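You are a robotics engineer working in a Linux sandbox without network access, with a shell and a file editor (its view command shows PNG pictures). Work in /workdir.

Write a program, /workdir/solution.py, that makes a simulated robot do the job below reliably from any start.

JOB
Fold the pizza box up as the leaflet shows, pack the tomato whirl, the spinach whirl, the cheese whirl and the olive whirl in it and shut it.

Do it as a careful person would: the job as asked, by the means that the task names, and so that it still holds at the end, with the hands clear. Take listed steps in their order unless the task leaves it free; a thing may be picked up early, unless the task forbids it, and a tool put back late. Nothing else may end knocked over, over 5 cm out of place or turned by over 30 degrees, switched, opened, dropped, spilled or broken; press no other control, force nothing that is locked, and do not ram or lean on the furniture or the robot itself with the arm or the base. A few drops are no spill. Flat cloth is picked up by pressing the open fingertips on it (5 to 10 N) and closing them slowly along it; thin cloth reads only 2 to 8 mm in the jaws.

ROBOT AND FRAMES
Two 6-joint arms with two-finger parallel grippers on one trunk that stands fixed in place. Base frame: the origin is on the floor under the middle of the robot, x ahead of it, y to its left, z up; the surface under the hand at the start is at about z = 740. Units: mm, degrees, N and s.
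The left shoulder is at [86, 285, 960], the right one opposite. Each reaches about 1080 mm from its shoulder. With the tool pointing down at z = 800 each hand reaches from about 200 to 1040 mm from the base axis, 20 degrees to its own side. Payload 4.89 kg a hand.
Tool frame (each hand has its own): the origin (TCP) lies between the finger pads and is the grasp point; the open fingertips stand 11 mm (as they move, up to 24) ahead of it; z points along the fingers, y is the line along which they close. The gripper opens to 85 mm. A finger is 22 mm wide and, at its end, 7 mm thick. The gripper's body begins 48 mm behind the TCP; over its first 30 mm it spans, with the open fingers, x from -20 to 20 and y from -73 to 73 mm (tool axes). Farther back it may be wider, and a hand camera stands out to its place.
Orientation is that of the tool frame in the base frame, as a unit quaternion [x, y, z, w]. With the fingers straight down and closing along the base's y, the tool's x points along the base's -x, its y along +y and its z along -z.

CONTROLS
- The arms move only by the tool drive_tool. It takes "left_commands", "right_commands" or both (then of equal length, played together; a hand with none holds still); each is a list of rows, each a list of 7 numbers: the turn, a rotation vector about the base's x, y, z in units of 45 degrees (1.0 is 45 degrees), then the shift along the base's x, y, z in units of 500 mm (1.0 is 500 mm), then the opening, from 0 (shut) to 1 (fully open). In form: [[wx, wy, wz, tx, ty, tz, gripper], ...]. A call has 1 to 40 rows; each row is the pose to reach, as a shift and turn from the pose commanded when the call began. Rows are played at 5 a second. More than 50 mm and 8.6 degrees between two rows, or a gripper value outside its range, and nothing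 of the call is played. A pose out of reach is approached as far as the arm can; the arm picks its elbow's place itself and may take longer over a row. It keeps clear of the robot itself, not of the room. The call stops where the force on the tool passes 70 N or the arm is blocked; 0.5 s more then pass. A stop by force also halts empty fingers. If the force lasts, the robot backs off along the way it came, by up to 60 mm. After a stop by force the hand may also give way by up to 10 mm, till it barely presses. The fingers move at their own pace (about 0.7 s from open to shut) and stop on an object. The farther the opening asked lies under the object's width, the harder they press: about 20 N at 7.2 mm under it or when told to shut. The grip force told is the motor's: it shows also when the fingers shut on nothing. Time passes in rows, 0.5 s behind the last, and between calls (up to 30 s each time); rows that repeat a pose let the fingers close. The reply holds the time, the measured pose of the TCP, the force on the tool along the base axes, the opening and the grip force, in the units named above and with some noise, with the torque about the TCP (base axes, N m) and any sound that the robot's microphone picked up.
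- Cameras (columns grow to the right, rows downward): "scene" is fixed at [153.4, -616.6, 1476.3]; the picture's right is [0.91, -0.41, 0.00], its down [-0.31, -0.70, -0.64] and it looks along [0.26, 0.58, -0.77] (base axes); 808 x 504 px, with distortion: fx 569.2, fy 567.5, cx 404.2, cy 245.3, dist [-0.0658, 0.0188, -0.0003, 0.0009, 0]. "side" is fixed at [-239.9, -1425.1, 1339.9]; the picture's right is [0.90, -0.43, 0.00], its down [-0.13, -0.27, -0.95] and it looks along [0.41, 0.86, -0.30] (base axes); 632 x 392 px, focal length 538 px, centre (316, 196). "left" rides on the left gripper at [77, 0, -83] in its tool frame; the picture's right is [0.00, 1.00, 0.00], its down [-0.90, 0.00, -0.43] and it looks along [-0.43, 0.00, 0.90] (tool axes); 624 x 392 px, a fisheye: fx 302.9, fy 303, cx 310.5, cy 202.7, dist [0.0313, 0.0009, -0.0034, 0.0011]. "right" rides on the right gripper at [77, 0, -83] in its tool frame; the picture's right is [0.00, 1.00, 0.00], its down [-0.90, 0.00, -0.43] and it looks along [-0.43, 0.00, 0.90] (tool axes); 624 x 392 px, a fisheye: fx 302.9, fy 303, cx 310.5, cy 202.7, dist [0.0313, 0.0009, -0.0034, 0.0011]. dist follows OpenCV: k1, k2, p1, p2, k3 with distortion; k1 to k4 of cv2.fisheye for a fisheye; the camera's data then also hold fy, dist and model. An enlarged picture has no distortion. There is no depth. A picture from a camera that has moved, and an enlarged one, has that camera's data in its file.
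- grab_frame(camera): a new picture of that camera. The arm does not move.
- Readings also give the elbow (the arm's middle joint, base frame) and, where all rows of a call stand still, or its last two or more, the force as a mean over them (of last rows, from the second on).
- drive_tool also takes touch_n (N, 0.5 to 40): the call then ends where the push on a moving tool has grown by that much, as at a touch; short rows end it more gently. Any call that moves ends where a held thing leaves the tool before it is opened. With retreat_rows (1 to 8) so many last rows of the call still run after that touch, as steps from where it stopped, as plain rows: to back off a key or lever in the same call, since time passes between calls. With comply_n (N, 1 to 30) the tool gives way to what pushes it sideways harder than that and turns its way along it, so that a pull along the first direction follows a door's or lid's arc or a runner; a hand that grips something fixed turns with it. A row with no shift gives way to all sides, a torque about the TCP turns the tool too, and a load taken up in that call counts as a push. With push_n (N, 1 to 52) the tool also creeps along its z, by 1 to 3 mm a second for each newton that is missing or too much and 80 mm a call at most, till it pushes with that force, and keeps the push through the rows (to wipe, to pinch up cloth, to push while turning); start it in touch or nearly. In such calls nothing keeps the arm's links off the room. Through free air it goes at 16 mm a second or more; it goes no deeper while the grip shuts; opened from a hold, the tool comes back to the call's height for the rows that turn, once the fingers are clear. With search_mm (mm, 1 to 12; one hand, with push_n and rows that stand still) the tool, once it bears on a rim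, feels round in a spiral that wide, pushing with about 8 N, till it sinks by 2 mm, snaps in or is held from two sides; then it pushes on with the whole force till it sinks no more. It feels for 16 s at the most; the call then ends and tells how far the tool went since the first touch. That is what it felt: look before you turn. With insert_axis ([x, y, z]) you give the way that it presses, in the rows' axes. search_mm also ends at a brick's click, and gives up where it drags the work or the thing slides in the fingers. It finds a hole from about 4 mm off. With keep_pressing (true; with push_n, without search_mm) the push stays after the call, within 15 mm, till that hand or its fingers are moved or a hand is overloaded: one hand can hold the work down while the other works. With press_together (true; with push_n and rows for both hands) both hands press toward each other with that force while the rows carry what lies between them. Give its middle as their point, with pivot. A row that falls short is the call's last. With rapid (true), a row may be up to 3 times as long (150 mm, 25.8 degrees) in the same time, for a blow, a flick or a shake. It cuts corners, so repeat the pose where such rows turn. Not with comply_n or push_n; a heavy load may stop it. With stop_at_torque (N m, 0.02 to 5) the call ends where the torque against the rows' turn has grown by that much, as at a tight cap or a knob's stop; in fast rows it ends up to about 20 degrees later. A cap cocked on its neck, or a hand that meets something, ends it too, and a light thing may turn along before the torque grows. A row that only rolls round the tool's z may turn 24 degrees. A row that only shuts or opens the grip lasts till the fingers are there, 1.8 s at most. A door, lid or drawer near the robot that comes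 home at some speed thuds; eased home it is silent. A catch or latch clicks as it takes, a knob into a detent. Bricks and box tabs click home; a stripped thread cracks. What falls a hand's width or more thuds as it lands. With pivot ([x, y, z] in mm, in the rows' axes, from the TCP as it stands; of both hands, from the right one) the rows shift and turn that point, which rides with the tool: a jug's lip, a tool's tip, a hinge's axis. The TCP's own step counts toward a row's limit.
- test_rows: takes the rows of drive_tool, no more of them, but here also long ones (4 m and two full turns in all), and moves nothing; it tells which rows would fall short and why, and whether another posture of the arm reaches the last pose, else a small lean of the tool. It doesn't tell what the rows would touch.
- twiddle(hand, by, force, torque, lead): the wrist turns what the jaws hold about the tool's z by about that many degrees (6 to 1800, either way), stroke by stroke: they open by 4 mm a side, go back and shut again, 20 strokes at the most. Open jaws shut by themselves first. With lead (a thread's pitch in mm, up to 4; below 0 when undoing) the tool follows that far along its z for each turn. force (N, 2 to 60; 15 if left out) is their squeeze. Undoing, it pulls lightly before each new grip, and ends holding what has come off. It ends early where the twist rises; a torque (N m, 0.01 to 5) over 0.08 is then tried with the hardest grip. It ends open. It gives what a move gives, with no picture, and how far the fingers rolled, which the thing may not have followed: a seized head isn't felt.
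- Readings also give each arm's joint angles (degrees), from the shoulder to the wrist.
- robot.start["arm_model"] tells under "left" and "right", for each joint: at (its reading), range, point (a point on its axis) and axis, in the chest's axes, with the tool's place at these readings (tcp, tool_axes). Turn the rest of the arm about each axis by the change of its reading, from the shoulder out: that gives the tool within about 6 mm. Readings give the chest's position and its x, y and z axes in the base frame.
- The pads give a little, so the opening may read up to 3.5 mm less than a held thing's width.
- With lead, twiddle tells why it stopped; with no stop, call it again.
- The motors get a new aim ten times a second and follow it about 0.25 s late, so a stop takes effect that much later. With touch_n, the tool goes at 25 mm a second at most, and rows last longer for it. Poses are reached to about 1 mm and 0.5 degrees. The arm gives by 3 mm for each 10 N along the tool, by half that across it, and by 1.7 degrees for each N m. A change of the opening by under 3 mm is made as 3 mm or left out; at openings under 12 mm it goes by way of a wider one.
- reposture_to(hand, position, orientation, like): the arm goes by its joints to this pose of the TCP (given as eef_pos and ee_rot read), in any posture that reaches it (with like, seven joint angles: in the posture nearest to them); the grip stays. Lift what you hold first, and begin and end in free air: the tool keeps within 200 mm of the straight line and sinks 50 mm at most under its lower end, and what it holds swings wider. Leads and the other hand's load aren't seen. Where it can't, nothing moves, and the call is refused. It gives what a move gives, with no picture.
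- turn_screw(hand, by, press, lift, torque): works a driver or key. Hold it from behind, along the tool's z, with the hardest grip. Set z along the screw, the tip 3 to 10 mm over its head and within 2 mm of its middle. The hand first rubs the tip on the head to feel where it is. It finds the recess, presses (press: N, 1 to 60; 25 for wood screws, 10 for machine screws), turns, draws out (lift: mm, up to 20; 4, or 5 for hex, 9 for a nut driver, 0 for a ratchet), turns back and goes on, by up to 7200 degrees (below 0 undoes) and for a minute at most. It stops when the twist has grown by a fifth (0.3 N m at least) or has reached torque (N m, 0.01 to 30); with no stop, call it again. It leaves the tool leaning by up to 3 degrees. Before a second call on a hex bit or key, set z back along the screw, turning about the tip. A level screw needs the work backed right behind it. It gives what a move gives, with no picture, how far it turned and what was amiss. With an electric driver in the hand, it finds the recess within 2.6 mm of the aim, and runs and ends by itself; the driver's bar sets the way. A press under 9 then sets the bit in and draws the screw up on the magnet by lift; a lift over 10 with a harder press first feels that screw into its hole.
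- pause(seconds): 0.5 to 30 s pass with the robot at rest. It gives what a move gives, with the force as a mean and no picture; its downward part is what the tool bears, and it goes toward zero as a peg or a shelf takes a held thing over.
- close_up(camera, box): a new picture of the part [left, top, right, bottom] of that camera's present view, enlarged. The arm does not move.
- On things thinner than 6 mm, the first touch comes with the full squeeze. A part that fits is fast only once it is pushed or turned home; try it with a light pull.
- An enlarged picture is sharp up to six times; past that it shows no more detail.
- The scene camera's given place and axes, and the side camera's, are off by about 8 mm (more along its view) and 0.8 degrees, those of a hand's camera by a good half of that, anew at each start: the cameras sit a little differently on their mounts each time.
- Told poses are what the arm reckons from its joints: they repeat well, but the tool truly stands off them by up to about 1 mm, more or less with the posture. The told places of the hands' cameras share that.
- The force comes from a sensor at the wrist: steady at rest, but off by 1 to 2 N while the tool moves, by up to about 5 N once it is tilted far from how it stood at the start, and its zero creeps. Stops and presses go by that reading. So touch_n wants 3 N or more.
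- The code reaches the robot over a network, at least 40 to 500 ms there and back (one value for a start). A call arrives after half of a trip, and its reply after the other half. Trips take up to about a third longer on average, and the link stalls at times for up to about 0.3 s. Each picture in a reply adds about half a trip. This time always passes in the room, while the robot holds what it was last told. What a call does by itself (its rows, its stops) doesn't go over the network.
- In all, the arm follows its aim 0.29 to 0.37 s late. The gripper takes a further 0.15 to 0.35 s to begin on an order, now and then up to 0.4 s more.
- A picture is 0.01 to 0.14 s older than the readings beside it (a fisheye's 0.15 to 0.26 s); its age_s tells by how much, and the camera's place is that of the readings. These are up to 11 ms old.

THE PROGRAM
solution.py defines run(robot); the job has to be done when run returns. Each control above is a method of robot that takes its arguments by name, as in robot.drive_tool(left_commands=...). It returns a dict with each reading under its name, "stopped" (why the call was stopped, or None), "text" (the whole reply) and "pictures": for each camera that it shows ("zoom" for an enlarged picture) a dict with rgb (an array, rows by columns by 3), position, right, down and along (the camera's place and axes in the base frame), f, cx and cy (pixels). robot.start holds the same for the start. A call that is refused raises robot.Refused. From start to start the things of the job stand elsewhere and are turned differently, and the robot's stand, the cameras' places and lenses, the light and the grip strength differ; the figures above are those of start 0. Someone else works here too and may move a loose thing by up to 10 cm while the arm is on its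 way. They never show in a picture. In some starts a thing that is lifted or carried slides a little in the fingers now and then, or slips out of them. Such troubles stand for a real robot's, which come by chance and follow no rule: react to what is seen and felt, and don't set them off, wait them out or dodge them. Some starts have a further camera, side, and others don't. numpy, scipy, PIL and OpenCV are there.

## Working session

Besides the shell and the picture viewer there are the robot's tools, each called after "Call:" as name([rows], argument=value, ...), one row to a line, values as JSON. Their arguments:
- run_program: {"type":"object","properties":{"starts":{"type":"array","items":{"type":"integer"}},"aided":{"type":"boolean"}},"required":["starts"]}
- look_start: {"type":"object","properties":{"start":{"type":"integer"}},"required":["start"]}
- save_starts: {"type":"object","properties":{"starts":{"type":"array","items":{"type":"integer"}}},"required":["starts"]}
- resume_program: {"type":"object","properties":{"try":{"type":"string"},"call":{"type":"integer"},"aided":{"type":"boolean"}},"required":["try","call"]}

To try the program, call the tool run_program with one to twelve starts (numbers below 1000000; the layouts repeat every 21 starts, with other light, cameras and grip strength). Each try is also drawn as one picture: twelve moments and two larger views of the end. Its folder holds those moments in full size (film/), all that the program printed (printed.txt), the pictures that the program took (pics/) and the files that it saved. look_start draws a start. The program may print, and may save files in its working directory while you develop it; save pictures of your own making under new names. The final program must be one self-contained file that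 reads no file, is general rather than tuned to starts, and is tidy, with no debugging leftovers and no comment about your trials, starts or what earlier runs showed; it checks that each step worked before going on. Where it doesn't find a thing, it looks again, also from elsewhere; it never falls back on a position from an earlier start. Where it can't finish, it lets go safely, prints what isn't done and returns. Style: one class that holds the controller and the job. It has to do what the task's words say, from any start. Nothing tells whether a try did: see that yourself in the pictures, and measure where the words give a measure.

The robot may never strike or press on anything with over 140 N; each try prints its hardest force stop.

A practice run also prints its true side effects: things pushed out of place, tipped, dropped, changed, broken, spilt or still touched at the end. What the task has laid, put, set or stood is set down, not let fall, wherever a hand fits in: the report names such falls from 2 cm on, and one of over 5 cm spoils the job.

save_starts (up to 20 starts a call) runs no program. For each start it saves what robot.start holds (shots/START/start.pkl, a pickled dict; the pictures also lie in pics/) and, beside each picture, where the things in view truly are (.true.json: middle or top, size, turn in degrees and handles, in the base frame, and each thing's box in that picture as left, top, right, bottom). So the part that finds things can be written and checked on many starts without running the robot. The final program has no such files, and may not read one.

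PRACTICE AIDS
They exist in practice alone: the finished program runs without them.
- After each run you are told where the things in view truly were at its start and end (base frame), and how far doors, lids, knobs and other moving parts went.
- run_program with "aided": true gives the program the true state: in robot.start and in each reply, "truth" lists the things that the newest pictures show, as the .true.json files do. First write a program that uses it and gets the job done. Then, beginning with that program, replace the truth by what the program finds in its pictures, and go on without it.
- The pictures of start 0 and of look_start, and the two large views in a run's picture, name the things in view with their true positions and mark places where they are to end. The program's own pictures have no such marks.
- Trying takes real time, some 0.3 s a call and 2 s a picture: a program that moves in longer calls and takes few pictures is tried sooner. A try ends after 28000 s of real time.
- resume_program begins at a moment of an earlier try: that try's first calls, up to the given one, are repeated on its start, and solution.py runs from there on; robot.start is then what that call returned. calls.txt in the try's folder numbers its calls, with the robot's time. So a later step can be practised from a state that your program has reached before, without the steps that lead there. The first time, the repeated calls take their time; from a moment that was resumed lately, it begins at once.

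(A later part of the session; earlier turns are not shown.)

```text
truly, at the start (base frame, mm): pizza box middle [784.0, 66.0, 741.0], turned -178.0 degrees; tomato whirl middle [792.0, 393.0, 761.0], turned -64.0 degrees; pizza box inside top [784.0, 65.0, 743.0], turned -178.0 degrees; spinach whirl middle [754.0, 470.0, 761.0], turned 6.0 degrees; cheese whirl middle [712.0, 353.0, 761.0], turned 76.0 degrees; olive whirl middle [673.0, 430.0, 761.0], turned 146.0 degrees; pizza box right back ear middle [681.0, -47.0, 741.0], turned to 0.0 degrees (shut 90.0, open 0.0); pizza box right side middle [678.0, 63.0, 741.0], turned to 0.0 degrees (shut 90.0, open 0.0); cooling board middle [733.0, 411.0, 745.0], turned -64.0 degrees; pizza box right lid wing middle [695.0, -156.0, 741.0], turned to 0.0 degrees (shut 90.0, open 0.0); pizza box back wall middle [787.0, -44.0, 741.0], turned to -0.0 degrees (shut 90.0, open 0.0); pizza box right front ear middle [675.0, 175.0, 741.0], turned to -0.0 degrees (shut 90.0, open 0.0); pizza box lid middle [790.0, -150.0, 741.0], turned to 0.0 degrees (shut 90.0, open 0.0)
truly, at the end (base frame, mm): pizza box middle [698.0, 71.0, 741.0], turned -173.0 degrees; tomato whirl middle [735.0, 42.0, 754.0], turned -107.0 degrees; pizza box inside top [699.0, 70.0, 743.0], turned -173.0 degrees; spinach whirl middle [669.0, 32.0, 754.0], turned -36.0 degrees; cheese whirl middle [727.0, 107.0, 754.0], turned 53.0 degrees; olive whirl middle [662.0, 98.0, 754.0], turned 102.0 degrees; pizza box right front ear middle [636.0, 148.0, 766.0], turned to 89.6 degrees (shut 90.0, open 0.0); pizza box wall top middle [688.0, 154.0, 790.0], turned to 89.5 degrees (shut 90.0, open 0.0); pizza box front wall middle [688.0, 158.0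, 766.0], turned to 89.4 degrees (shut 90.0, open 0.0); pizza box inner wall middle [689.0, 151.0, 766.0], turned to 89.6 degrees (shut 90.0, open 0.0); pizza box lid flap middle [689.0, 147.0, 763.0], turned to 90.1 degrees (shut 90.0, open 0.0); pizza box right side middle [617.0, 62.0, 766.0], turned to 89.7 degrees (shut 90.0, open 0.0); pizza box right lid wing middle [621.0, 60.0, 767.0], turned to 87.8 degrees (shut 90.0, open 0.0); cooling board middle [733.0, 411.0, 745.0], turned -64.0 degrees
truly, parts that move: pizza box right back ear turns from 90 (shut) to 0 (open) degrees: 0 at the start, -27.9 to 164.6 on the way, 96.4 at the end; pizza box right side turns from 90 (shut) to 0 (open) degrees: 0 at the start, 0 to 146.5 on the way, 89.7 at the end; pizza box right lid wing turns from 90 (shut) to 0 (open) degrees: 0 at the start, 0 to 109.6 on the way, 87.8 at the end; pizza box back wall turns from 90 (shut) to 0 (open) degrees: -0 at the start, -0.9 to 90.7 on the way, 90.6 at the end; pizza box right front ear turns from 90 (shut) to 0 (open) degrees: -0 at the start, -27.9 to 143.3 on the way, 89.6 at the end; pizza box lid turns from 90 (shut) to 0 (open) degrees: 0 at the start, -7.4 to 91.7 on the way, 91.7 at the end; pizza box front wall turns from 90 (shut) to 0 (open) degrees: -0 at the start, -0.1 to 90.6 on the way, 89.4 at the end; pizza box wall top turns from 90 (shut) to 0 (open) degrees: -0 at the start, -0.2 to 90.2 on the way, 89.5 at the end
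The box is folded, packed and shut.

start 14: the program ran to its end; ended at 708 s after 341 calls; force stops 0; side effects: none; picture: runs/063_start14/film.png
truly, at the start (base frame, mm): pizza box middle [681.0, -12.0, 741.0], turned 151.0 degrees; tomato whirl middle [730.0, 374.0, 761.0], turned 27.0 degrees; pizza box inside top [680.0, -13.0, 743.0], turned 151.0 degrees; spinach whirl middle [654.0, 335.0, 761.0], turned 97.0 degrees; cheese whirl middle [771.0, 293.0, 761.0], turned 167.0 degrees; olive whirl middle [694.0, 255.0, 761.0], turned -123.0 degrees; pizza box right back ear middle [535.0, -57.0, 741.0], turned to 0.0 degrees (shut 90.0, open 0.0); pizza box right side middle [588.0, 40.0, 741.0], turned to 0.0 degrees (shut 90.0, open 0.0); pizza box back wall middle [627.0, -109.0, 741.0], turned to -0.0 degrees (shut 90.0, open 0.0); pizza box right lid wing middle [491.0, -157.0, 741.0], turned to 0.0 degrees (shut 90.0, open 0.0); pizza box right front ear middle [643.0, 138.0, 741.0], turned to -0.0 degrees (shut 90.0, open 0.0); pizza box lid middle [576.0, -201.0, 741.0], turned to 0.0 degrees (shut 90.0, open 0.0); pizza box front wall middle [734.0, 85.0, 741.0], turned to -0.0 degrees (shut 90.0, open 0.0); pizza box left back ear middle [720.0, -159.0, 741.0], turned to 0.0 degrees (shut 90.0, open 0.0); pizza box left side middle [773.0, -63.0, 741.0], turned to 0.0 degrees (shut 90.0, open 0.0); pizza box wall top middle [748.0, 109.0, 741.0], turned to -0.0 degrees (shut 90.0, open 0.0)
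truly, at the end (base frame, mm): pizza box middle [596.0, -21.0, 741.0], turned -176.0 degrees; tomato whirl middle [633.0, -54.0, 754.0], turned -19.0 degrees; pizza box inside top [596.0, -23.0, 743.0], turned -176.0 degrees; spinach whirl middle [566.0, -57.0, 754.0], turned 51.0 degrees; cheese whirl middle [628.0, 14.0, 754.0], turned 122.0 degrees; olive whirl middle [562.0, 7.0, 754.0], turned -169.0 degrees; pizza box right back ear middle [548.0, -107.0, 766.0], turned to 92.7 degrees (shut 90.0, open 0.0); pizza box back wall middle [603.0, -107.0, 766.0], turned to 90.6 degrees (shut 90.0, open 0.0); pizza box right front ear middle [537.0, 58.0, 766.0], turned to 89.6 degrees (shut 90.0, open 0.0); pizza box wall top middle [590.0, 62.0, 790.0], turned to 89.9 degrees (shut 90.0, open 0.0); cooling board middle [712.0, 314.0, 745.0], turned 27.0 degrees; pizza box front wall middle [589.0, 65.0, 766.0], turned to 89.4 degrees (shut 90.0, open 0.0); pizza box right lid wing middle [519.0, -29.0, 767.0], turned to 87.8 degrees (shut 90.0, open 0.0); pizza box right side middle [515.0, -27.0, 766.0], turned to 89.5 degrees (shut 90.0, open 0.0); pizza box inner wall middle [590.0, 58.0, 766.0], turned to 89.2 degrees (shut 90.0, open 0.0); pizza box lid flap middle [590.0, 54.0, 763.0], turned to 91.1 degrees (shut 90.0, open 0.0)
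truly, parts that move: pizza box right back ear turns from 90 (shut) to 0 (open) degrees: 0 at the start, -28 to 162 on the way, 92.7 at the end; pizza box right side turns from 90 (shut) to 0 (open) degrees: 0 at the start, 0 to 146.8 on the way, 89.5 at the end; pizza box back wall turns from 90 (shut) to 0 (open) degrees: -0 at the start, -1.2 to 90.6 on the way, 90.6 at the end; pizza box right lid wing turns from 90 (shut) to 0 (open) degrees: 0 at the start, 0 to 102.7 on the way, 87.8 at the end; pizza box right front ear turns from 90 (shut) to 0 (open) degrees: -0 at the start, -28.1 to 147.7 on the way, 89.6 at the end; pizza box lid turns from 90 (shut) to 0 (open) degrees: 0 at the start, -4.3 to 91.7 on the way, 91.7 at the end; pizza box front wall turns from 90 (shut) to 0 (open) degrees: -0 at the start, -0.1 to 90.6 on the way, 89.4 at the end; pizza box left back ear turns from 90 (shut) to 0 (open) degrees: 0 at the start, -27.9 to 162.8 on the way, 92.4 at the end
The box is folded, packed and shut.

start 16: the program ran to its end; ended at 725 s after 339 calls; force stops 0; side effects: none; picture: runs/063_start16/film.png
truly, at the start (base frame, mm): pizza box middle [759.0, 5.0, 741.0], turned -175.0 degrees; tomato whirl middle [810.0, 313.0, 761.0], turned -172.0 degrees; pizza box inside top [759.0, 3.0, 743.0], turned -175.0 degrees; spinach whirl middle [895.0, 325.0, 761.0], turned -102.0 degrees; cheese whirl middle [798.0, 402.0, 761.0], turned -32.0 degrees; olive whirl middle [883.0, 414.0, 761.0], turned 38.0 degrees; pizza box right back ear middle [663.0, -113.0, 741.0], turned to 0.0 degrees (shut 90.0, open 0.0); pizza box right side middle [654.0, -4.0, 741.0], turned to 0.0 degrees (shut 90.0, open 0.0); pizza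 box right lid wing middle [681.0, -221.0, 741.0], turned to 0.0 degrees (shut 90.0, open 0.0); pizza box back wall middle [768.0, -105.0, 741.0], turned to -0.0 degrees (shut 90.0, open 0.0); pizza box right front ear middle [645.0, 108.0, 741.0], turned to -0.0 degrees (shut 90.0, open 0.0); pizza box lid middle [776.0, -211.0, 741.0], turned to 0.0 degrees (shut 90.0, open 0.0); pizza box front wall middle [750.0, 115.0, 741.0], turned to -0.0 degrees (shut 90.0, open 0.0); pizza box lid flap middle [785.0, -311.0, 741.0], turned to 0.0 degrees (shut 90.0, open 0.0); pizza box wall top middle [748.0, 143.0, 741.0], turned to -0.0 degrees (shut 90.0, open 0.0); cooling board middle [847.0, 363.0, 745.0], turned -172.0 degrees
truly, at the end (base frame, mm): pizza box middle [700.0, 7.0, 741.0], turned -169.0 degrees; tomato whirl middle [741.0, -21.0, 754.0], turned 146.0 degrees; pizza box inside top [701.0, 6.0, 743.0], turned -169.0 degrees; spinach whirl middle [675.0, -34.0, 754.0], turned -142.0 degrees; cheese whirl middle [728.0, 44.0, 754.0], turned -77.0 degrees; olive whirl middle [663.0, 31.0, 754.0], turned -20.0 degrees; pizza box right front ear middle [633.0, 80.0, 766.0], turned to 89.6 degrees (shut 90.0, open 0.0); pizza box wall top middle [685.0, 90.0, 790.0], turned to 89.6 degrees (shut 90.0, open 0.0); pizza box right back ear middle [661.0, -82.0, 766.0], turned to 96.1 degrees (shut 90.0, open 0.0); pizza box front wall middle [684.0, 93.0, 766.0], turned to 89.4 degrees (shut 90.0, open 0.0); pizza box inner wall middle [685.0, 86.0, 766.0], turned to 89.6 degrees (shut 90.0, open 0.0)
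truly, parts that move: pizza box right back ear turns from 90 (shut) to 0 (open) degrees: 0 at the start, -27.9 to 164.1 on the way, 96.1 at the end; pizza box right side turns from 90 (shut) to 0 (open) degrees: 0 at the start, 0 to 146.7 on the way, 89.7 at the end; pizza box right lid wing turns from 90 (shut) to 0 (open) degrees: 0 at the start, 0 to 114.2 on the way, 87.8 at the end; pizza box back wall turns from 90 (shut) to 0 (open) degrees: -0 at the start, -1 to 90.6 on the way, 90.5 at the end; pizza box right front ear turns from 90 (shut) to 0 (open) degrees: -0 at the start, -27.9 to 149.2 on the way, 89.6 at the end; pizza box lid turns from 90 (shut) to 0 (open) degrees: 0 at the start, -5.4 to 91.8 on the way, 91.8 at the end; pizza box front wall turns from 90 (shut) to 0 (open) degrees: -0 at the start, -0.1 to 90.6 on the way, 89.4 at the end; pizza box lid flap turns from 90 (shut) to 0 (open) degrees: 0 at the start, 0 to 155.8 on the way, 91.6 at the end
The box is folded, packed and shut.

start 17: the program ran to its end; ended at 746 s after 337 calls; force stops 0; side effects: none; picture: runs/063_start17/film.png
truly, at the start (base frame, mm): pizza box middle [837.0, -73.0, 741.0], turned 138.0 degrees; tomato whirl middle [753.0, 244.0, 761.0], turned -2.0 degrees; pizza box inside top [836.0, -74.0, 743.0], turned 138.0 degrees; spinach whirl middle [667.0, 246.0, 761.0], turned 68.0 degrees; cheese whirl middle [751.0, 154.0, 761.0], turned 138.0 degrees; olive whirl middle [665.0, 156.0, 761.0], turned -152.0 degrees; pizza box left lid wing middle [762.0, -300.0, 741.0], turned to 0.0 degrees (shut 90.0, open 0.0); pizza box lid middle [693.0, -234.0, 741.0], turned to 0.0 degrees (shut 90.0, open 0.0); pizza box lid flap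 middle [625.0, -309.0, 741.0], turned to 0.0 degrees (shut 90.0, open 0.0); pizza box left back ear middle [842.0, -226.0, 741.0], turned to 0.0 degrees (shut 90.0, open 0.0); pizza box back wall middle [763.0, -156.0, 741.0], turned to -0.0 degrees (shut 90.0, open 0.0); pizza box right lid wing middle [620.0, -172.0, 741.0], turned to 0.0 degrees (shut 90.0, open 0.0); pizza box right back ear middle [685.0, -85.0, 741.0], turned to 0.0 degrees (shut 90.0, open 0.0); pizza box left side middle [916.0, -144.0, 741.0], turned to 0.0 degrees (shut 90.0, open 0.0); cooling board middle [709.0, 200.0, 745.0], turned -2.0 degrees; pizza box right side middle [759.0, -2.0, 741.0], turned to 0.0 degrees (shut 90.0, open 0.0)
truly, at the end (base frame, mm): pizza box middle [649.0, -145.0, 741.0], turned -165.0 degrees; tomato whirl middle [690.0, -169.0, 754.0], turned -34.0 degrees; pizza box inside top [649.0, -147.0, 743.0], turned -165.0 degrees; spinach whirl middle [626.0, -186.0, 754.0], turned 38.0 degrees; cheese whirl middle [674.0, -104.0, 754.0], turned 105.0 degrees; olive whirl middle [610.0, -122.0, 754.0], turned 176.0 degrees; pizza box right back ear middle [617.0, -237.0, 766.0], turned to 94.8 degrees (shut 90.0, open 0.0); pizza box right side middle [570.0, -166.0, 766.0], turned to 89.6 degrees (shut 90.0, open 0.0); pizza box right lid wing middle [574.0, -167.0, 767.0], turned to 87.8 degrees (shut 90.0, open 0.0); pizza box back wall middle [671.0, -228.0, 766.0], turned to 90.7 degrees (shut 90.0, open 0.0); pizza box lid middle [650.0, -149.0, 786.0], turned to 91.7 degrees (shut 90.0, open 0.0); pizza box right front ear middle [576.0, -78.0, 766.0], turned to 89.6 degrees (shut 90.0, open 0.0); pizza box wall top middle [627.0, -64.0, 789.0],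 turned to 90.8 degrees (shut 90.0, open 0.0); pizza box left back ear middle [722.0, -209.0, 766.0], turned to 94.9 degrees (shut 90.0, open 0.0); pizza box lid flap middle [629.0, -72.0, 763.0], turned to 91.6 degrees (shut 90.0, open 0.0); pizza box inner wall middle [628.0, -68.0, 766.0], turned to 88.4 degrees (shut 90.0, open 0.0)
truly, parts that move: pizza box left lid wing turns from 90 (shut) to 0 (open) degrees: 0 at the start, 0 to 101.5 on the way, 87.8 at the end; pizza box lid turns from 90 (shut) to 0 (open) degrees: 0 at the start, -4.5 to 91.7 on the way, 91.7 at the end; pizza box lid flap turns from 90 (shut) to 0 (open) degrees: 0 at the start, 0 to 155.8 on the way, 91.6 at the end; pizza box left back ear turns from 90 (shut) to 0 (open) degrees: 0 at the start, -26.9 to 162.4 on the way, 94.9 at the end; pizza box back wall turns from 90 (shut) to 0 (open) degrees: -0 at the start, -1.2 to 90.7 on the way, 90.7 at the end; pizza box right lid wing turns from 90 (shut) to 0 (open) degrees: 0 at the start, 0 to 107.5 on the way, 87.8 at the end; pizza box right back ear turns from 90 (shut) to 0 (open) degrees: 0 at the start, -28.7 to 162.4 on the way, 94.8 at the end; pizza box left side turns from 90 (shut) to 0 (open) degrees: 0 at the start, 0 to 145.9 on the way, 89.6 at the end
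The box is folded, packed and shut.

start 20: the program ran to its end; ended at 802 s after 349 calls; force stops 0; side effects: none; picture: runs/063_start20/film.png
truly, at the start (base frame, mm): pizza box middle [801.0, 52.0, 741.0], turned 167.0 degrees; tomato whirl middle [688.0, 401.0, 761.0], turned 32.0 degrees; pizza box inside top [801.0, 51.0, 743.0], turned 167.0 degrees; spinach whirl middle [614.0, 356.0, 761.0], turned 102.0 degrees; cheese whirl middle [735.0, 324.0, 761.0], turned 172.0 degrees; olive whirl middle [662.0, 279.0, 761.0], turned -118.0 degrees; pizza box right lid wing middle [658.0, -139.0, 741.0], turned to 0.0 degrees (shut 90.0, open 0.0); pizza box right back ear middle [673.0, -31.0, 741.0], turned to 0.0 degrees (shut 90.0, open 0.0); pizza box lid middle [752.0, -158.0, 741.0], turned to 0.0 degrees (shut 90.0, open 0.0); pizza box back wall middle [776.0, -55.0, 741.0], turned to -0.0 degrees (shut 90.0, open 0.0); pizza box lid flap middle [728.0, -256.0, 741.0], turned to 0.0 degrees (shut 90.0, open 0.0); pizza box right side middle [698.0, 77.0, 741.0], turned to 0.0 degrees (shut 90.0, open 0.0); cooling board middle [675.0, 340.0, 745.0], turned 32.0 degrees
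truly, at the end (base frame, mm): pizza box middle [652.0, -35.0, 741.0], turned -171.0 degrees; tomato whirl middle [691.0, -61.0, 754.0], turned -9.0 degrees; pizza box inside top [652.0, -36.0, 743.0], turned -171.0 degrees; spinach whirl middle [624.0, -74.0, 754.0], turned 63.0 degrees; cheese whirl middle [680.0, 3.0, 754.0], turned 130.0 degrees; olive whirl middle [614.0, -9.0, 754.0], turned -159.0 degrees; cooling board middle [675.0, 340.0, 745.0], turned 32.0 degrees; pizza box right back ear middle [611.0, -124.0, 766.0], turned to 94.0 degrees (shut 90.0, open 0.0); pizza box right lid wing middle [576.0, -50.0, 767.0], turned to 87.8 degrees (shut 90.0, open 0.0); pizza box right side middle [571.0, -48.0, 766.0], turned to 89.6 degrees (shut 90.0, open 0.0); pizza box back wall middle [666.0, -120.0, 766.0], turned to 90.5 degrees (shut 90.0, open 0.0); pizza box right front ear middle [587.0, 39.0, 766.0], turned to 89.6 degrees (shut 90.0, open 0.0); pizza box wall top middle [638.0, 48.0, 790.0], turned to 89.7 degrees (shut 90.0, open 0.0); pizza box front wall middle [638.0, 51.0, 766.0], turned to 89.4 degrees (shut 90.0, open 0.0); pizza box lid middle [653.0, -39.0, 786.0], turned to 91.8 degrees (shut 90.0, open 0.0); pizza box inner wall middle [639.0, 44.0, 766.0], turned to 89.4 degrees (shut 90.0, open 0.0)
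truly, parts that move: pizza box right lid wing turns from 90 (shut) to 0 (open) degrees: 0 at the start, 0 to 114 on the way, 87.8 at the end; pizza box right back ear turns from 90 (shut) to 0 (open) degrees: 0 at the start, -29.7 to 160.8 on the way, 94 at the end; pizza box lid turns from 90 (shut) to 0 (open) degrees: 0 at the start, -5 to 91.8 on the way, 91.8 at the end; pizza box back wall turns from 90 (shut) to 0 (open) degrees: -0 at the start, -1.2 to 90.7 on the way, 90.5 at the end; pizza box lid flap turns from 90 (shut) to 0 (open) degrees: 0 at the start, 0 to 154 on the way, 90.5 at the end; pizza box right side turns from 90 (shut) to 0 (open) degrees: 0 at the start, 0 to 147.2 on the way, 89.6 at the end; pizza box front wall turns from 90 (shut) to 0 (open) degrees: -0 at the start, -0.1 to 90.6 on the way, 89.4 at the end; pizza box wall top turns from 90 (shut) to 0 (open) degrees: -0 at the start, -0 to 94.6 on the way, 89.7 at the end
The box is folded, packed and shut.
```

```bash
cd /workdir && ls && wc -l src/*.py && cat build.sh && cat dev/steps.sh dev/sec.sh
```

```text
__pycache__
build.sh
dev
last.sh
m.png
m_leaf.png
m_scene0.png
m_scene1.png
mk.sh
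pics
r_a.png
r_b.png
r_c.png
res.sh
runs
shots
snap
solution.py
src
start0
  170 src/a_head.py
  147 src/b_class.py
  112 src/c_plan.py
  155 src/d_vision.py
   71 src/d_wfind.py
  281 src/e_steps.py
  318 src/f_job.py
  106 src/z_dev.py
 1360 total
#!/bin/bash
# ./build.sh -> final; ./build.sh dev [extra.py] -> with logging
cd /workdir
if [ "$1" = dev ]; then shift; cat src/[a-y]_*.py src/z_dev.py "$@" > solution.py; else cat src/[a-y]_*.py > solution.py; fi
python3 -m py_compile solution.py && wc -l solution.py
#!/bin/bash
# repeated steps and lowest fit per run
for r in /workdir/runs/$1*; do echo -n "$(basename $r): "; grep '^STEP' $r/log.txt | sed 's/^STEP //; s/ #.*//' | uniq -c | awk '$1>1{$1=$1"x"; printf "%s; ", $0}'; echo -n " low fits: "; grep '^ fit' $r/log.txt | awk '{split($1,a,"#"); if($2>m[a[2]]) m[a[2]]=$2} END{for(k in m) if(m[k]<.78) printf "#%s=%s ",k,m[k]}'; echo; done
#!/bin/bash
# dev/sec.sh RUN 'step name' : log lines of that step, without fits
awk -v s="STEP $2" 'index($0,"STEP")==1{on=(index($0,s)==1)} on' /workdir/runs/$1/log.txt | grep -v '^ fit' | sed 's/\[ */[/g; s/  */ /g' | cut -c1-190
```

```bash
cd /workdir && cat src/a_head.py src/b_class.py
```

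```text
"""Folds the pizza box as its leaflet shows, packs the four whirls and shuts the lid.

Lengths are in mm, angles in degrees, forces in N. The box frame has its origin on the table under the
middle of the box's floor: Y runs to the front wall, X to the side far from the robot, Z up.
"""
from collections import namedtuple
from contextlib import contextmanager, suppress
from functools import partial
from itertools import cycle, product

import cv2
import numpy as np
from scipy.ndimage import map_coordinates
from scipy.optimize import linear_sum_assignment
from scipy.spatial.transform import Rotation


def vec(*values):
    return np.array(values, float)


def sin(angle):
    return np.sin(np.radians(angle))


def cos(angle):
    return np.cos(np.radians(angle))


def length(v):
    return np.linalg.norm(v, axis=-1)


def unit(v):
    return v / (length(v)[..., None] + 1e-9)


def dot(a, b):
    return np.sum(a * b, axis=-1)


def turn(axis, angle=1):
    return cv2.Rodrigues(np.radians(angle) * axis)[0]


def turn_between(start, end):
    return np.degrees(Rotation.from_matrix(end @ start.T).as_rotvec())


def mirrored(half):
    return half + [(-x, y) for x, y in reversed(half)]


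def padded(items, count):
    return items + items[-1:] * (count - len(items))


def shortfall(room, wanted):
    return np.maximum(0, wanted - room) ** 2 / wanted


X, Y, Z = np.eye(3)
TABLE = 740.0

# The blank, lying flat: each panel's parent, its direction from the crease, the crease's distance and its outline.
CARD, CREASE_TORQUE = 3.0, 255.
SIDE, FRONT, BACK, EAR, WING, LID, FLAP = 81.5, 86.5, 86.5, 83.2, 77.2, 134.4, 297.7
Panel = namedtuple('Panel', 'parent outward crease outline')
PANELS = {
    'floor': Panel(None, Y, -BACK, mirrored([(SIDE, FRONT), (SIDE, -BACK)])),
    'front wall': Panel('floor', Y, FRONT, mirrored([(81, FRONT), (81, 134.5)])),
    'wall top': Panel('front wall', Y, 134.5, mirrored([(79, 134.5), (79, 141.4)])),
    'inner wall': Panel('wall top', Y, 141.4, mirrored([(78.5, 141.4), (76, 186), (60, 186), (58, 189), (30, 189),
                                                        (28, 186)])),
    'back wall': Panel('floor', -Y, BACK, mirrored([(81, -BACK), (81, -LID)])),
    'lid': Panel('back wall', -Y, LID, mirrored([(WING, -LID), (WING, -FLAP)])),
    'flap': Panel('lid', -Y, FLAP, mirrored([(71.5, -FLAP), (60, -337)])),
}
FLANKS = {'far': 1, 'near': -1}
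PANELS.update({
    f'{flank} {name}': Panel(parent, outward, crease, [(sign * x, y) for x, y in outline])
    for flank, sign in FLANKS.items() for name, parent, outward, crease, outline in (
        ('side', 'floor', sign * X, SIDE, [(SIDE, EAR), (129.7, EAR), (129.7, -EAR), (SIDE, -EAR)]),
        ('front ear', f'{flank} side', Y, EAR, [(85, EAR), (85, 141.6), (118, 141.6), (127.6, 121), (127.6, EAR)]),
        ('back ear', f'{flank} side', -Y, EAR, [(85, -EAR), (85, -138.3), (118, -138.3), (127.6, -118), (127.6, -EAR)]),
        ('wing', 'lid', sign * X, WING, [(WING, -141), (92.5, -148), (109.5, -170), (116.7, -185), (116.7, -275),
                                         (WING, -290.5)]))})
FLAT = dict.fromkeys(PANELS, 0.)
PLACE = ('x', 'y', 'yaw')

# The whirls, in packing order, with the hue of each (the logarithms of red over green and of green over blue).
HUES = {'tomato': vec(.43, .49), 'spinach': vec(.19, .56), 'cheese': vec(.25, .71), 'olive': vec(.27, .45)}
SPOTS = np.array([(33, -35, 0), (-33, -35, 0), (33, 31, 0), (-33, 31, 0)], float)
ON_BOARD, IN_BOX = 21.5, 14.5
SOFT_GRIP = 48

# The arms and their grippers; gripper points are in tool axes, from the TCP, and balls are (x, y, z, radius).
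HANDS = ('left', 'right')
OTHER = {'left': 'right', 'right': 'left'}
END = {'left': 1, 'right': -1}
ARM_BASE = {hand: vec(60, 420 * END[hand], 960) for hand in HANDS}
UPPER_ARM, FOREARM, WRIST_OFFSET, WRIST_LINK, TOOL_LENGTH = 425, 392, 134, 100, 242
JOINT_GIVE = vec(.22, .41, .1, 2.2, 2., 8.) * 1e-6
TIP = 23.9 * Z
HEEL, TOE = TIP + 11 * X, TIP - 11 * X
FINGER_CORNERS = np.array([TIP + (a * x, b * y, -back) for x, y, back in ((11, 5.5, 0), (11, 5.5, 24), (7, 12, 7), (7, 12, 24))
                           for a in (1, -1) for b in (1, -1)])
FINGER_BALLS = np.array([(0, 3, 12, 12), (0, 4, -4, 13), (0, 9, -20, 15), (0, 18, -36, 16)], float)
HAND_BALLS = np.array([(0, 42, -62, 21), (0, -42, -62, 21), (0, 0, -62, 28), (80, 0, -95, 28), (45, 0, -112, 20)]
                      + [(0, 0, z, 42) for z in (-105, -145, -185, -225, -262)], float)
PARKED = {hand: vec(420, 330 * END[hand], TABLE + 270) for hand in HANDS}
HOLDING_FORCE = 44 * Z
TIP_SINK = 0.25
CARD_TINT = 0.42

Posture = namedtuple('Posture', 'slack housing pivots hinges')
View = namedtuple('View', 'camera data rgb tint card seen')

# A way point: the tool's point `at` goes to `point`, where the tool is to feel `force`, by `step` mm a row.
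Way = namedtuple('Way', 'point axes at grip force step', defaults=(TIP, 0., 0 * Z, 40.))
# A move: way points for each hand that moves, a pause after them, whether they end by feeling for a surface,
# by how much the force at their end may differ from the expected one, and the push on the way that stops them.
Move = namedtuple('Move', 'left right pause feels leeway touch', defaults=((), (), 0, False, 30, None))
# A plan: the hand that holds the blank down and where, and the moves.
Plan = namedtuple('Plan', 'holder hold moves')
# A step: what makes its plan, the choices for that (the better first), the angles that it leaves, those that must hold,
# the sound that it must make, and the angles that it leaves if it is broken off.
Step = namedtuple('Step', 'name planner choices leaves limits sound halfway', defaults=({}, {}, '', None))


class Trouble(Exception):
    """A step did not go as planned."""


class Slip(Trouble):
    """The fingers have lost touch with what they held."""


def tool(azimuth, lean_x=0, lean_y=0):
    """Tool axes: pointing down, the camera toward the azimuth, the wrist leaning toward X and toward Y."""
    return turn(Y, lean_x) @ turn(X, -lean_y) @ turn(Z, azimuth - 180) @ np.diag([-1., 1, -1])


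def leading(axes, direction):
    """The corner or edge of the shut fingers' tip that lies farthest in a direction."""
    ahead = FINGER_CORNERS[:4] @ axes.T @ direction
    return FINGER_CORNERS[:4][ahead > ahead.max() - .3].mean(0)


def panel_frame(name, angles):
    """The turn and shift that take a panel from the flat blank to its place in the box frame."""
    if name is None:
        return np.eye(3), 0 * Z
    panel = PANELS[name]
    axes, shift = panel_frame(panel.parent, angles)
    crease = panel.outward * panel.crease + CARD / 2 * Z
    fold = turn(np.cross(panel.outward, Z), angles.get(name, 0))
    return axes @ fold, shift + axes @ (crease - fold @ crease)


def on_panel(name, point, angles):
    """Where a point of the flat blank goes with its panel, and how the panel is turned."""
    axes, shift = panel_frame(name, angles)
    return axes @ point + shift, axes


def raised(way, height, step=40.):
    return way._replace(point=way.point + height * Z, force=0 * Z, step=step)


class PizzaBoxPacker:
    def __init__(self, robot):
        self.robot = robot
        self.reading, self.heard = robot.start, ''
        self.aimed = {hand: self.pose(hand) for hand in HANDS}
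        self.stands = {hand: Way(*self.pose(hand), 0 * Z, min(85., self.reading[hand + '_opening'])) for hand in HANDS}
        self.adrift = set()
        self.holder = self.hold = None
        self.state = dict.fromkeys(['x', 'y', 'yaw', 'blur', *PANELS, *product((*HANDS, 'scene'), range(6))], 0.)
        self.white = {}
        self.rim, self.rim_panel = self.sample_rims()
        self.whirls = {}
        self.views = []
        self.table_edge = None
        self.wall = self.wall_limit(0)

    # ---------------------------------------------------------------- the arms

    def call(self, control, **arguments):
        reply = getattr(self.robot, control)(**arguments)
        self.heard += ''.join(line for line in reply['text'].splitlines() if line.startswith('heard'))
        if 'left_eef_pos' in reply:
            self.reading = reply
        return reply

    def pose(self, hand):
        return vec(*self.reading[hand + '_eef_pos']), Rotation.from_quat(self.reading[hand + '_ee_rot']).as_matrix()

    def force(self, hand):
        return vec(*self.reading[hand + '_wrist_force'])

    def holds_whirl(self, hand):
        return self.reading[hand + '_grip_force'] > .4 and 35 < self.reading[hand + '_opening'] < 57

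    @staticmethod
    def posture(hand, tcp, axes):
        """The elbow-up posture for tool poses: how far it is from the arm's limits, and its joints' places and axes."""
        base, side, along = ARM_BASE[hand], END[hand], axes[..., 2]
        wrist = tcp - TOOL_LENGTH * along
        dx, dy = wrist[..., 0] - base[0], wrist[..., 1] - base[1]
        heading = np.arctan2(dy, dx) + side * np.arcsin(np.minimum(1, WRIST_OFFSET / np.hypot(dx, dy)))
        ahead = np.stack([np.cos(heading), np.sin(heading), 0 * heading], -1)
        across = np.cross(Z, ahead)
        link = unit(np.cross(along, across))
        knuckle = wrist - WRIST_LINK * link
        out, up = dot(knuckle - base, ahead), knuckle[..., 2] - base[2]
        span = np.hypot(out, up)
        roll = np.degrees(np.arccos(np.clip(-dot(axes[..., 0], link), -1, 1)))
        slack = np.minimum(np.minimum(UPPER_ARM + FOREARM - 10 - span, out - 148), 3 * (165 - roll))
        bend = np.clip((UPPER_ARM ** 2 + span ** 2 - FOREARM ** 2) / (2 * UPPER_ARM * span), -1, 1)
        lift = (np.arctan2(up, out) + np.arccos(bend))[..., None]
        elbow = base + UPPER_ARM * (np.cos(lift) * ahead + np.sin(lift) * Z)
        return Posture(slack, knuckle + 147 * side * across, (base, base, elbow, knuckle, knuckle, wrist),
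                       (Z, across, across, across, link, along))

    def balls(self, hand, tcp, axes, opening):
        """Balls that cover the arm and, last, its gripper: their centres for each pose, and their radii."""
        _, housing, (base, _, elbow, knuckle, _, wrist), (_, across, _, _, link, _) = self.posture(hand, tcp, axes)
        inward = -END[hand] * across
        limbs = ((base + 138 * inward, elbow + 138 * inward, 72, 6), (elbow + 7 * inward, knuckle - 127 * inward, 42, 9),
                 (housing, knuckle, 42, 4), (knuckle - 10 * link, wrist, 42, 3))
        arm = [(a + (b - a) * t, radius) for a, b, radius, count in limbs for t in np.linspace(0, 1, count)]
        finger = FINGER_BALLS + vec(0, opening * .56, -opening ** 2 / 560, 0)
        gripper = [(tcp + axes @ ball[:3], ball[3]) for ball in (*HAND_BALLS, *finger, *finger * vec(1, -1, 1, 1))]
        centres, radii = zip(*arm, *gripper)
        return np.stack(centres, -2), np.array(radii)

    def aim(self, hand, way):
        """The pose to command so that the arm, giving under the way point's force, stands at the way point."""
        tcp, along, force = way.point - way.axes @ way.at, way.axes[:, 2], way.force
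        moment = np.cross(way.axes @ way.at, force)
        _, _, pivots, hinges = self.posture(hand, tcp, way.axes)
        levers = np.array([(*np.cross(hinge, tcp - pivot), *hinge) for pivot, hinge in zip(pivots, hinges)])
        give = (JOINT_GIVE * (levers @ (*force, *moment))) @ levers
        give += (*(.185 * force + .115 * along * (along @ force)), *(1.84e-5 * moment))
        return tcp - give[:3], turn(-np.degrees(give[3:])) @ way.axes

    def rows(self, move):
        """Cuts a move into rows: for each hand that moves, the position, axes and opening to command."""
        ways = {hand: getattr(move, hand) for hand in HANDS if getattr(move, hand)}
        last, rows = self.aimed, {hand: [] for hand in ways}
        for index in range(max(map(len, ways.values()))):
            way = {hand: ways[hand][min(index, len(ways[hand]) - 1)] for hand in ways}
            goal = {hand: self.aim(hand, way[hand]) for hand in ways}
            shift = {hand: goal[hand][0] - last[hand][0] for hand in ways}
            swivel = {hand: turn_between(last[hand][1], goal[hand][1]) for hand in ways}
            count = int(np.ceil(max(max(length(shift[hand]) / way[hand].step, length(swivel[hand]) / 8, 1) for hand in ways)))
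            for hand in ways:
                rows[hand] += [(last[hand][0] + t * shift[hand], turn(t * swivel[hand]) @ last[hand][1], way[hand].grip)
                               for t in np.arange(1, count + 1) / count]
            last = goal
        return rows

    def go(self, move):
        """Plays a move given in the base frame. A hand that holds the blank bears against the other's push."""
        if self.holder and getattr(move, self.holder):
            self.holder = self.hold = None
        if self.holder:
            pushes = [way.force * (X + Y) for way in getattr(move, OTHER[self.holder])]
            move = move._replace(**{self.holder: [self.stands[self.holder]._replace(force=HOLDING_FORCE - .9 * push)
                                                  for push in pushes]})
        rows = self.rows(move)
        for first in range(0, len(next(iter(rows.values()))), 40):
            part = {hand: rows[hand][first:first + 40] for hand in rows}
            guard = {'touch_n': move.touch} if move.touch else {}
            reply = self.call('drive_tool', **guard, **{hand + '_commands': [
                [*(turn_between(self.aimed[hand][1], axes) / 45).tolist(), *((tcp - self.aimed[hand][0]) / 500).tolist(),
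                 float(grip / 85)] for tcp, axes, grip in part[hand]] for hand in part})
            short = [hand for hand in part if reply['stopped'] or f'{hand} hand out of reach' in reply['text']]
            for hand in part:
                self.aimed[hand] = self.pose(hand) if hand in short else part[hand][-1][:2]
                self.stands[hand] = Way(*self.pose(hand), 0 * Z, part[hand][-1][2])
            if short:
                self.holder = self.hold = None
                self.adrift.update(part)
                why = reply['stopped'] or f'the {short[0]} arm fell short'
                raise Slip(why) if 'left the tool' in why else Trouble(why)
        self.stands.update({hand: getattr(move, hand)[-1] for hand in rows})
        for hand in rows:
            if length(self.force(hand) - self.stands[hand].force) > (30 if hand == self.holder else move.leeway):
                if hand == self.holder:
                    self.holder = self.hold = None
                raise Trouble(f'the {hand} hand does not feel what it should')
        if move.pause:
            self.call('pause', seconds=move.pause)

    def place(self):
        return vec(*(self.state[name] for name in PLACE))

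    def box_frame(self, place=None):
        x, y, yaw = self.place() if place is None else place
        return turn(Z, yaw), vec(x, y, TABLE)

    def in_base(self, way, place=None):
        axes, origin = self.box_frame(place)
        return way._replace(point=origin + axes @ way.point, axes=axes @ way.axes, force=axes @ way.force)

    def play(self, *moves):
        """Plays moves given in the box frame. Where a hand has felt a surface, its later moves go by where that truly is."""
        found = dict.fromkeys(HANDS, 0 * Z)
        for move in moves:
            ways = {hand: [way._replace(point=way.point + found[hand]) for way in map(self.in_base, getattr(move, hand))]
                    for hand in HANDS if getattr(move, hand)}
            self.go(move._replace(**ways))
            for hand in ways if move.feels else ():
                (tcp, axes), way = self.pose(hand), ways[hand][-1]
                found[hand] = found[hand] + unit(way.force) * dot(unit(way.force), tcp + axes @ way.at - way.point)
```

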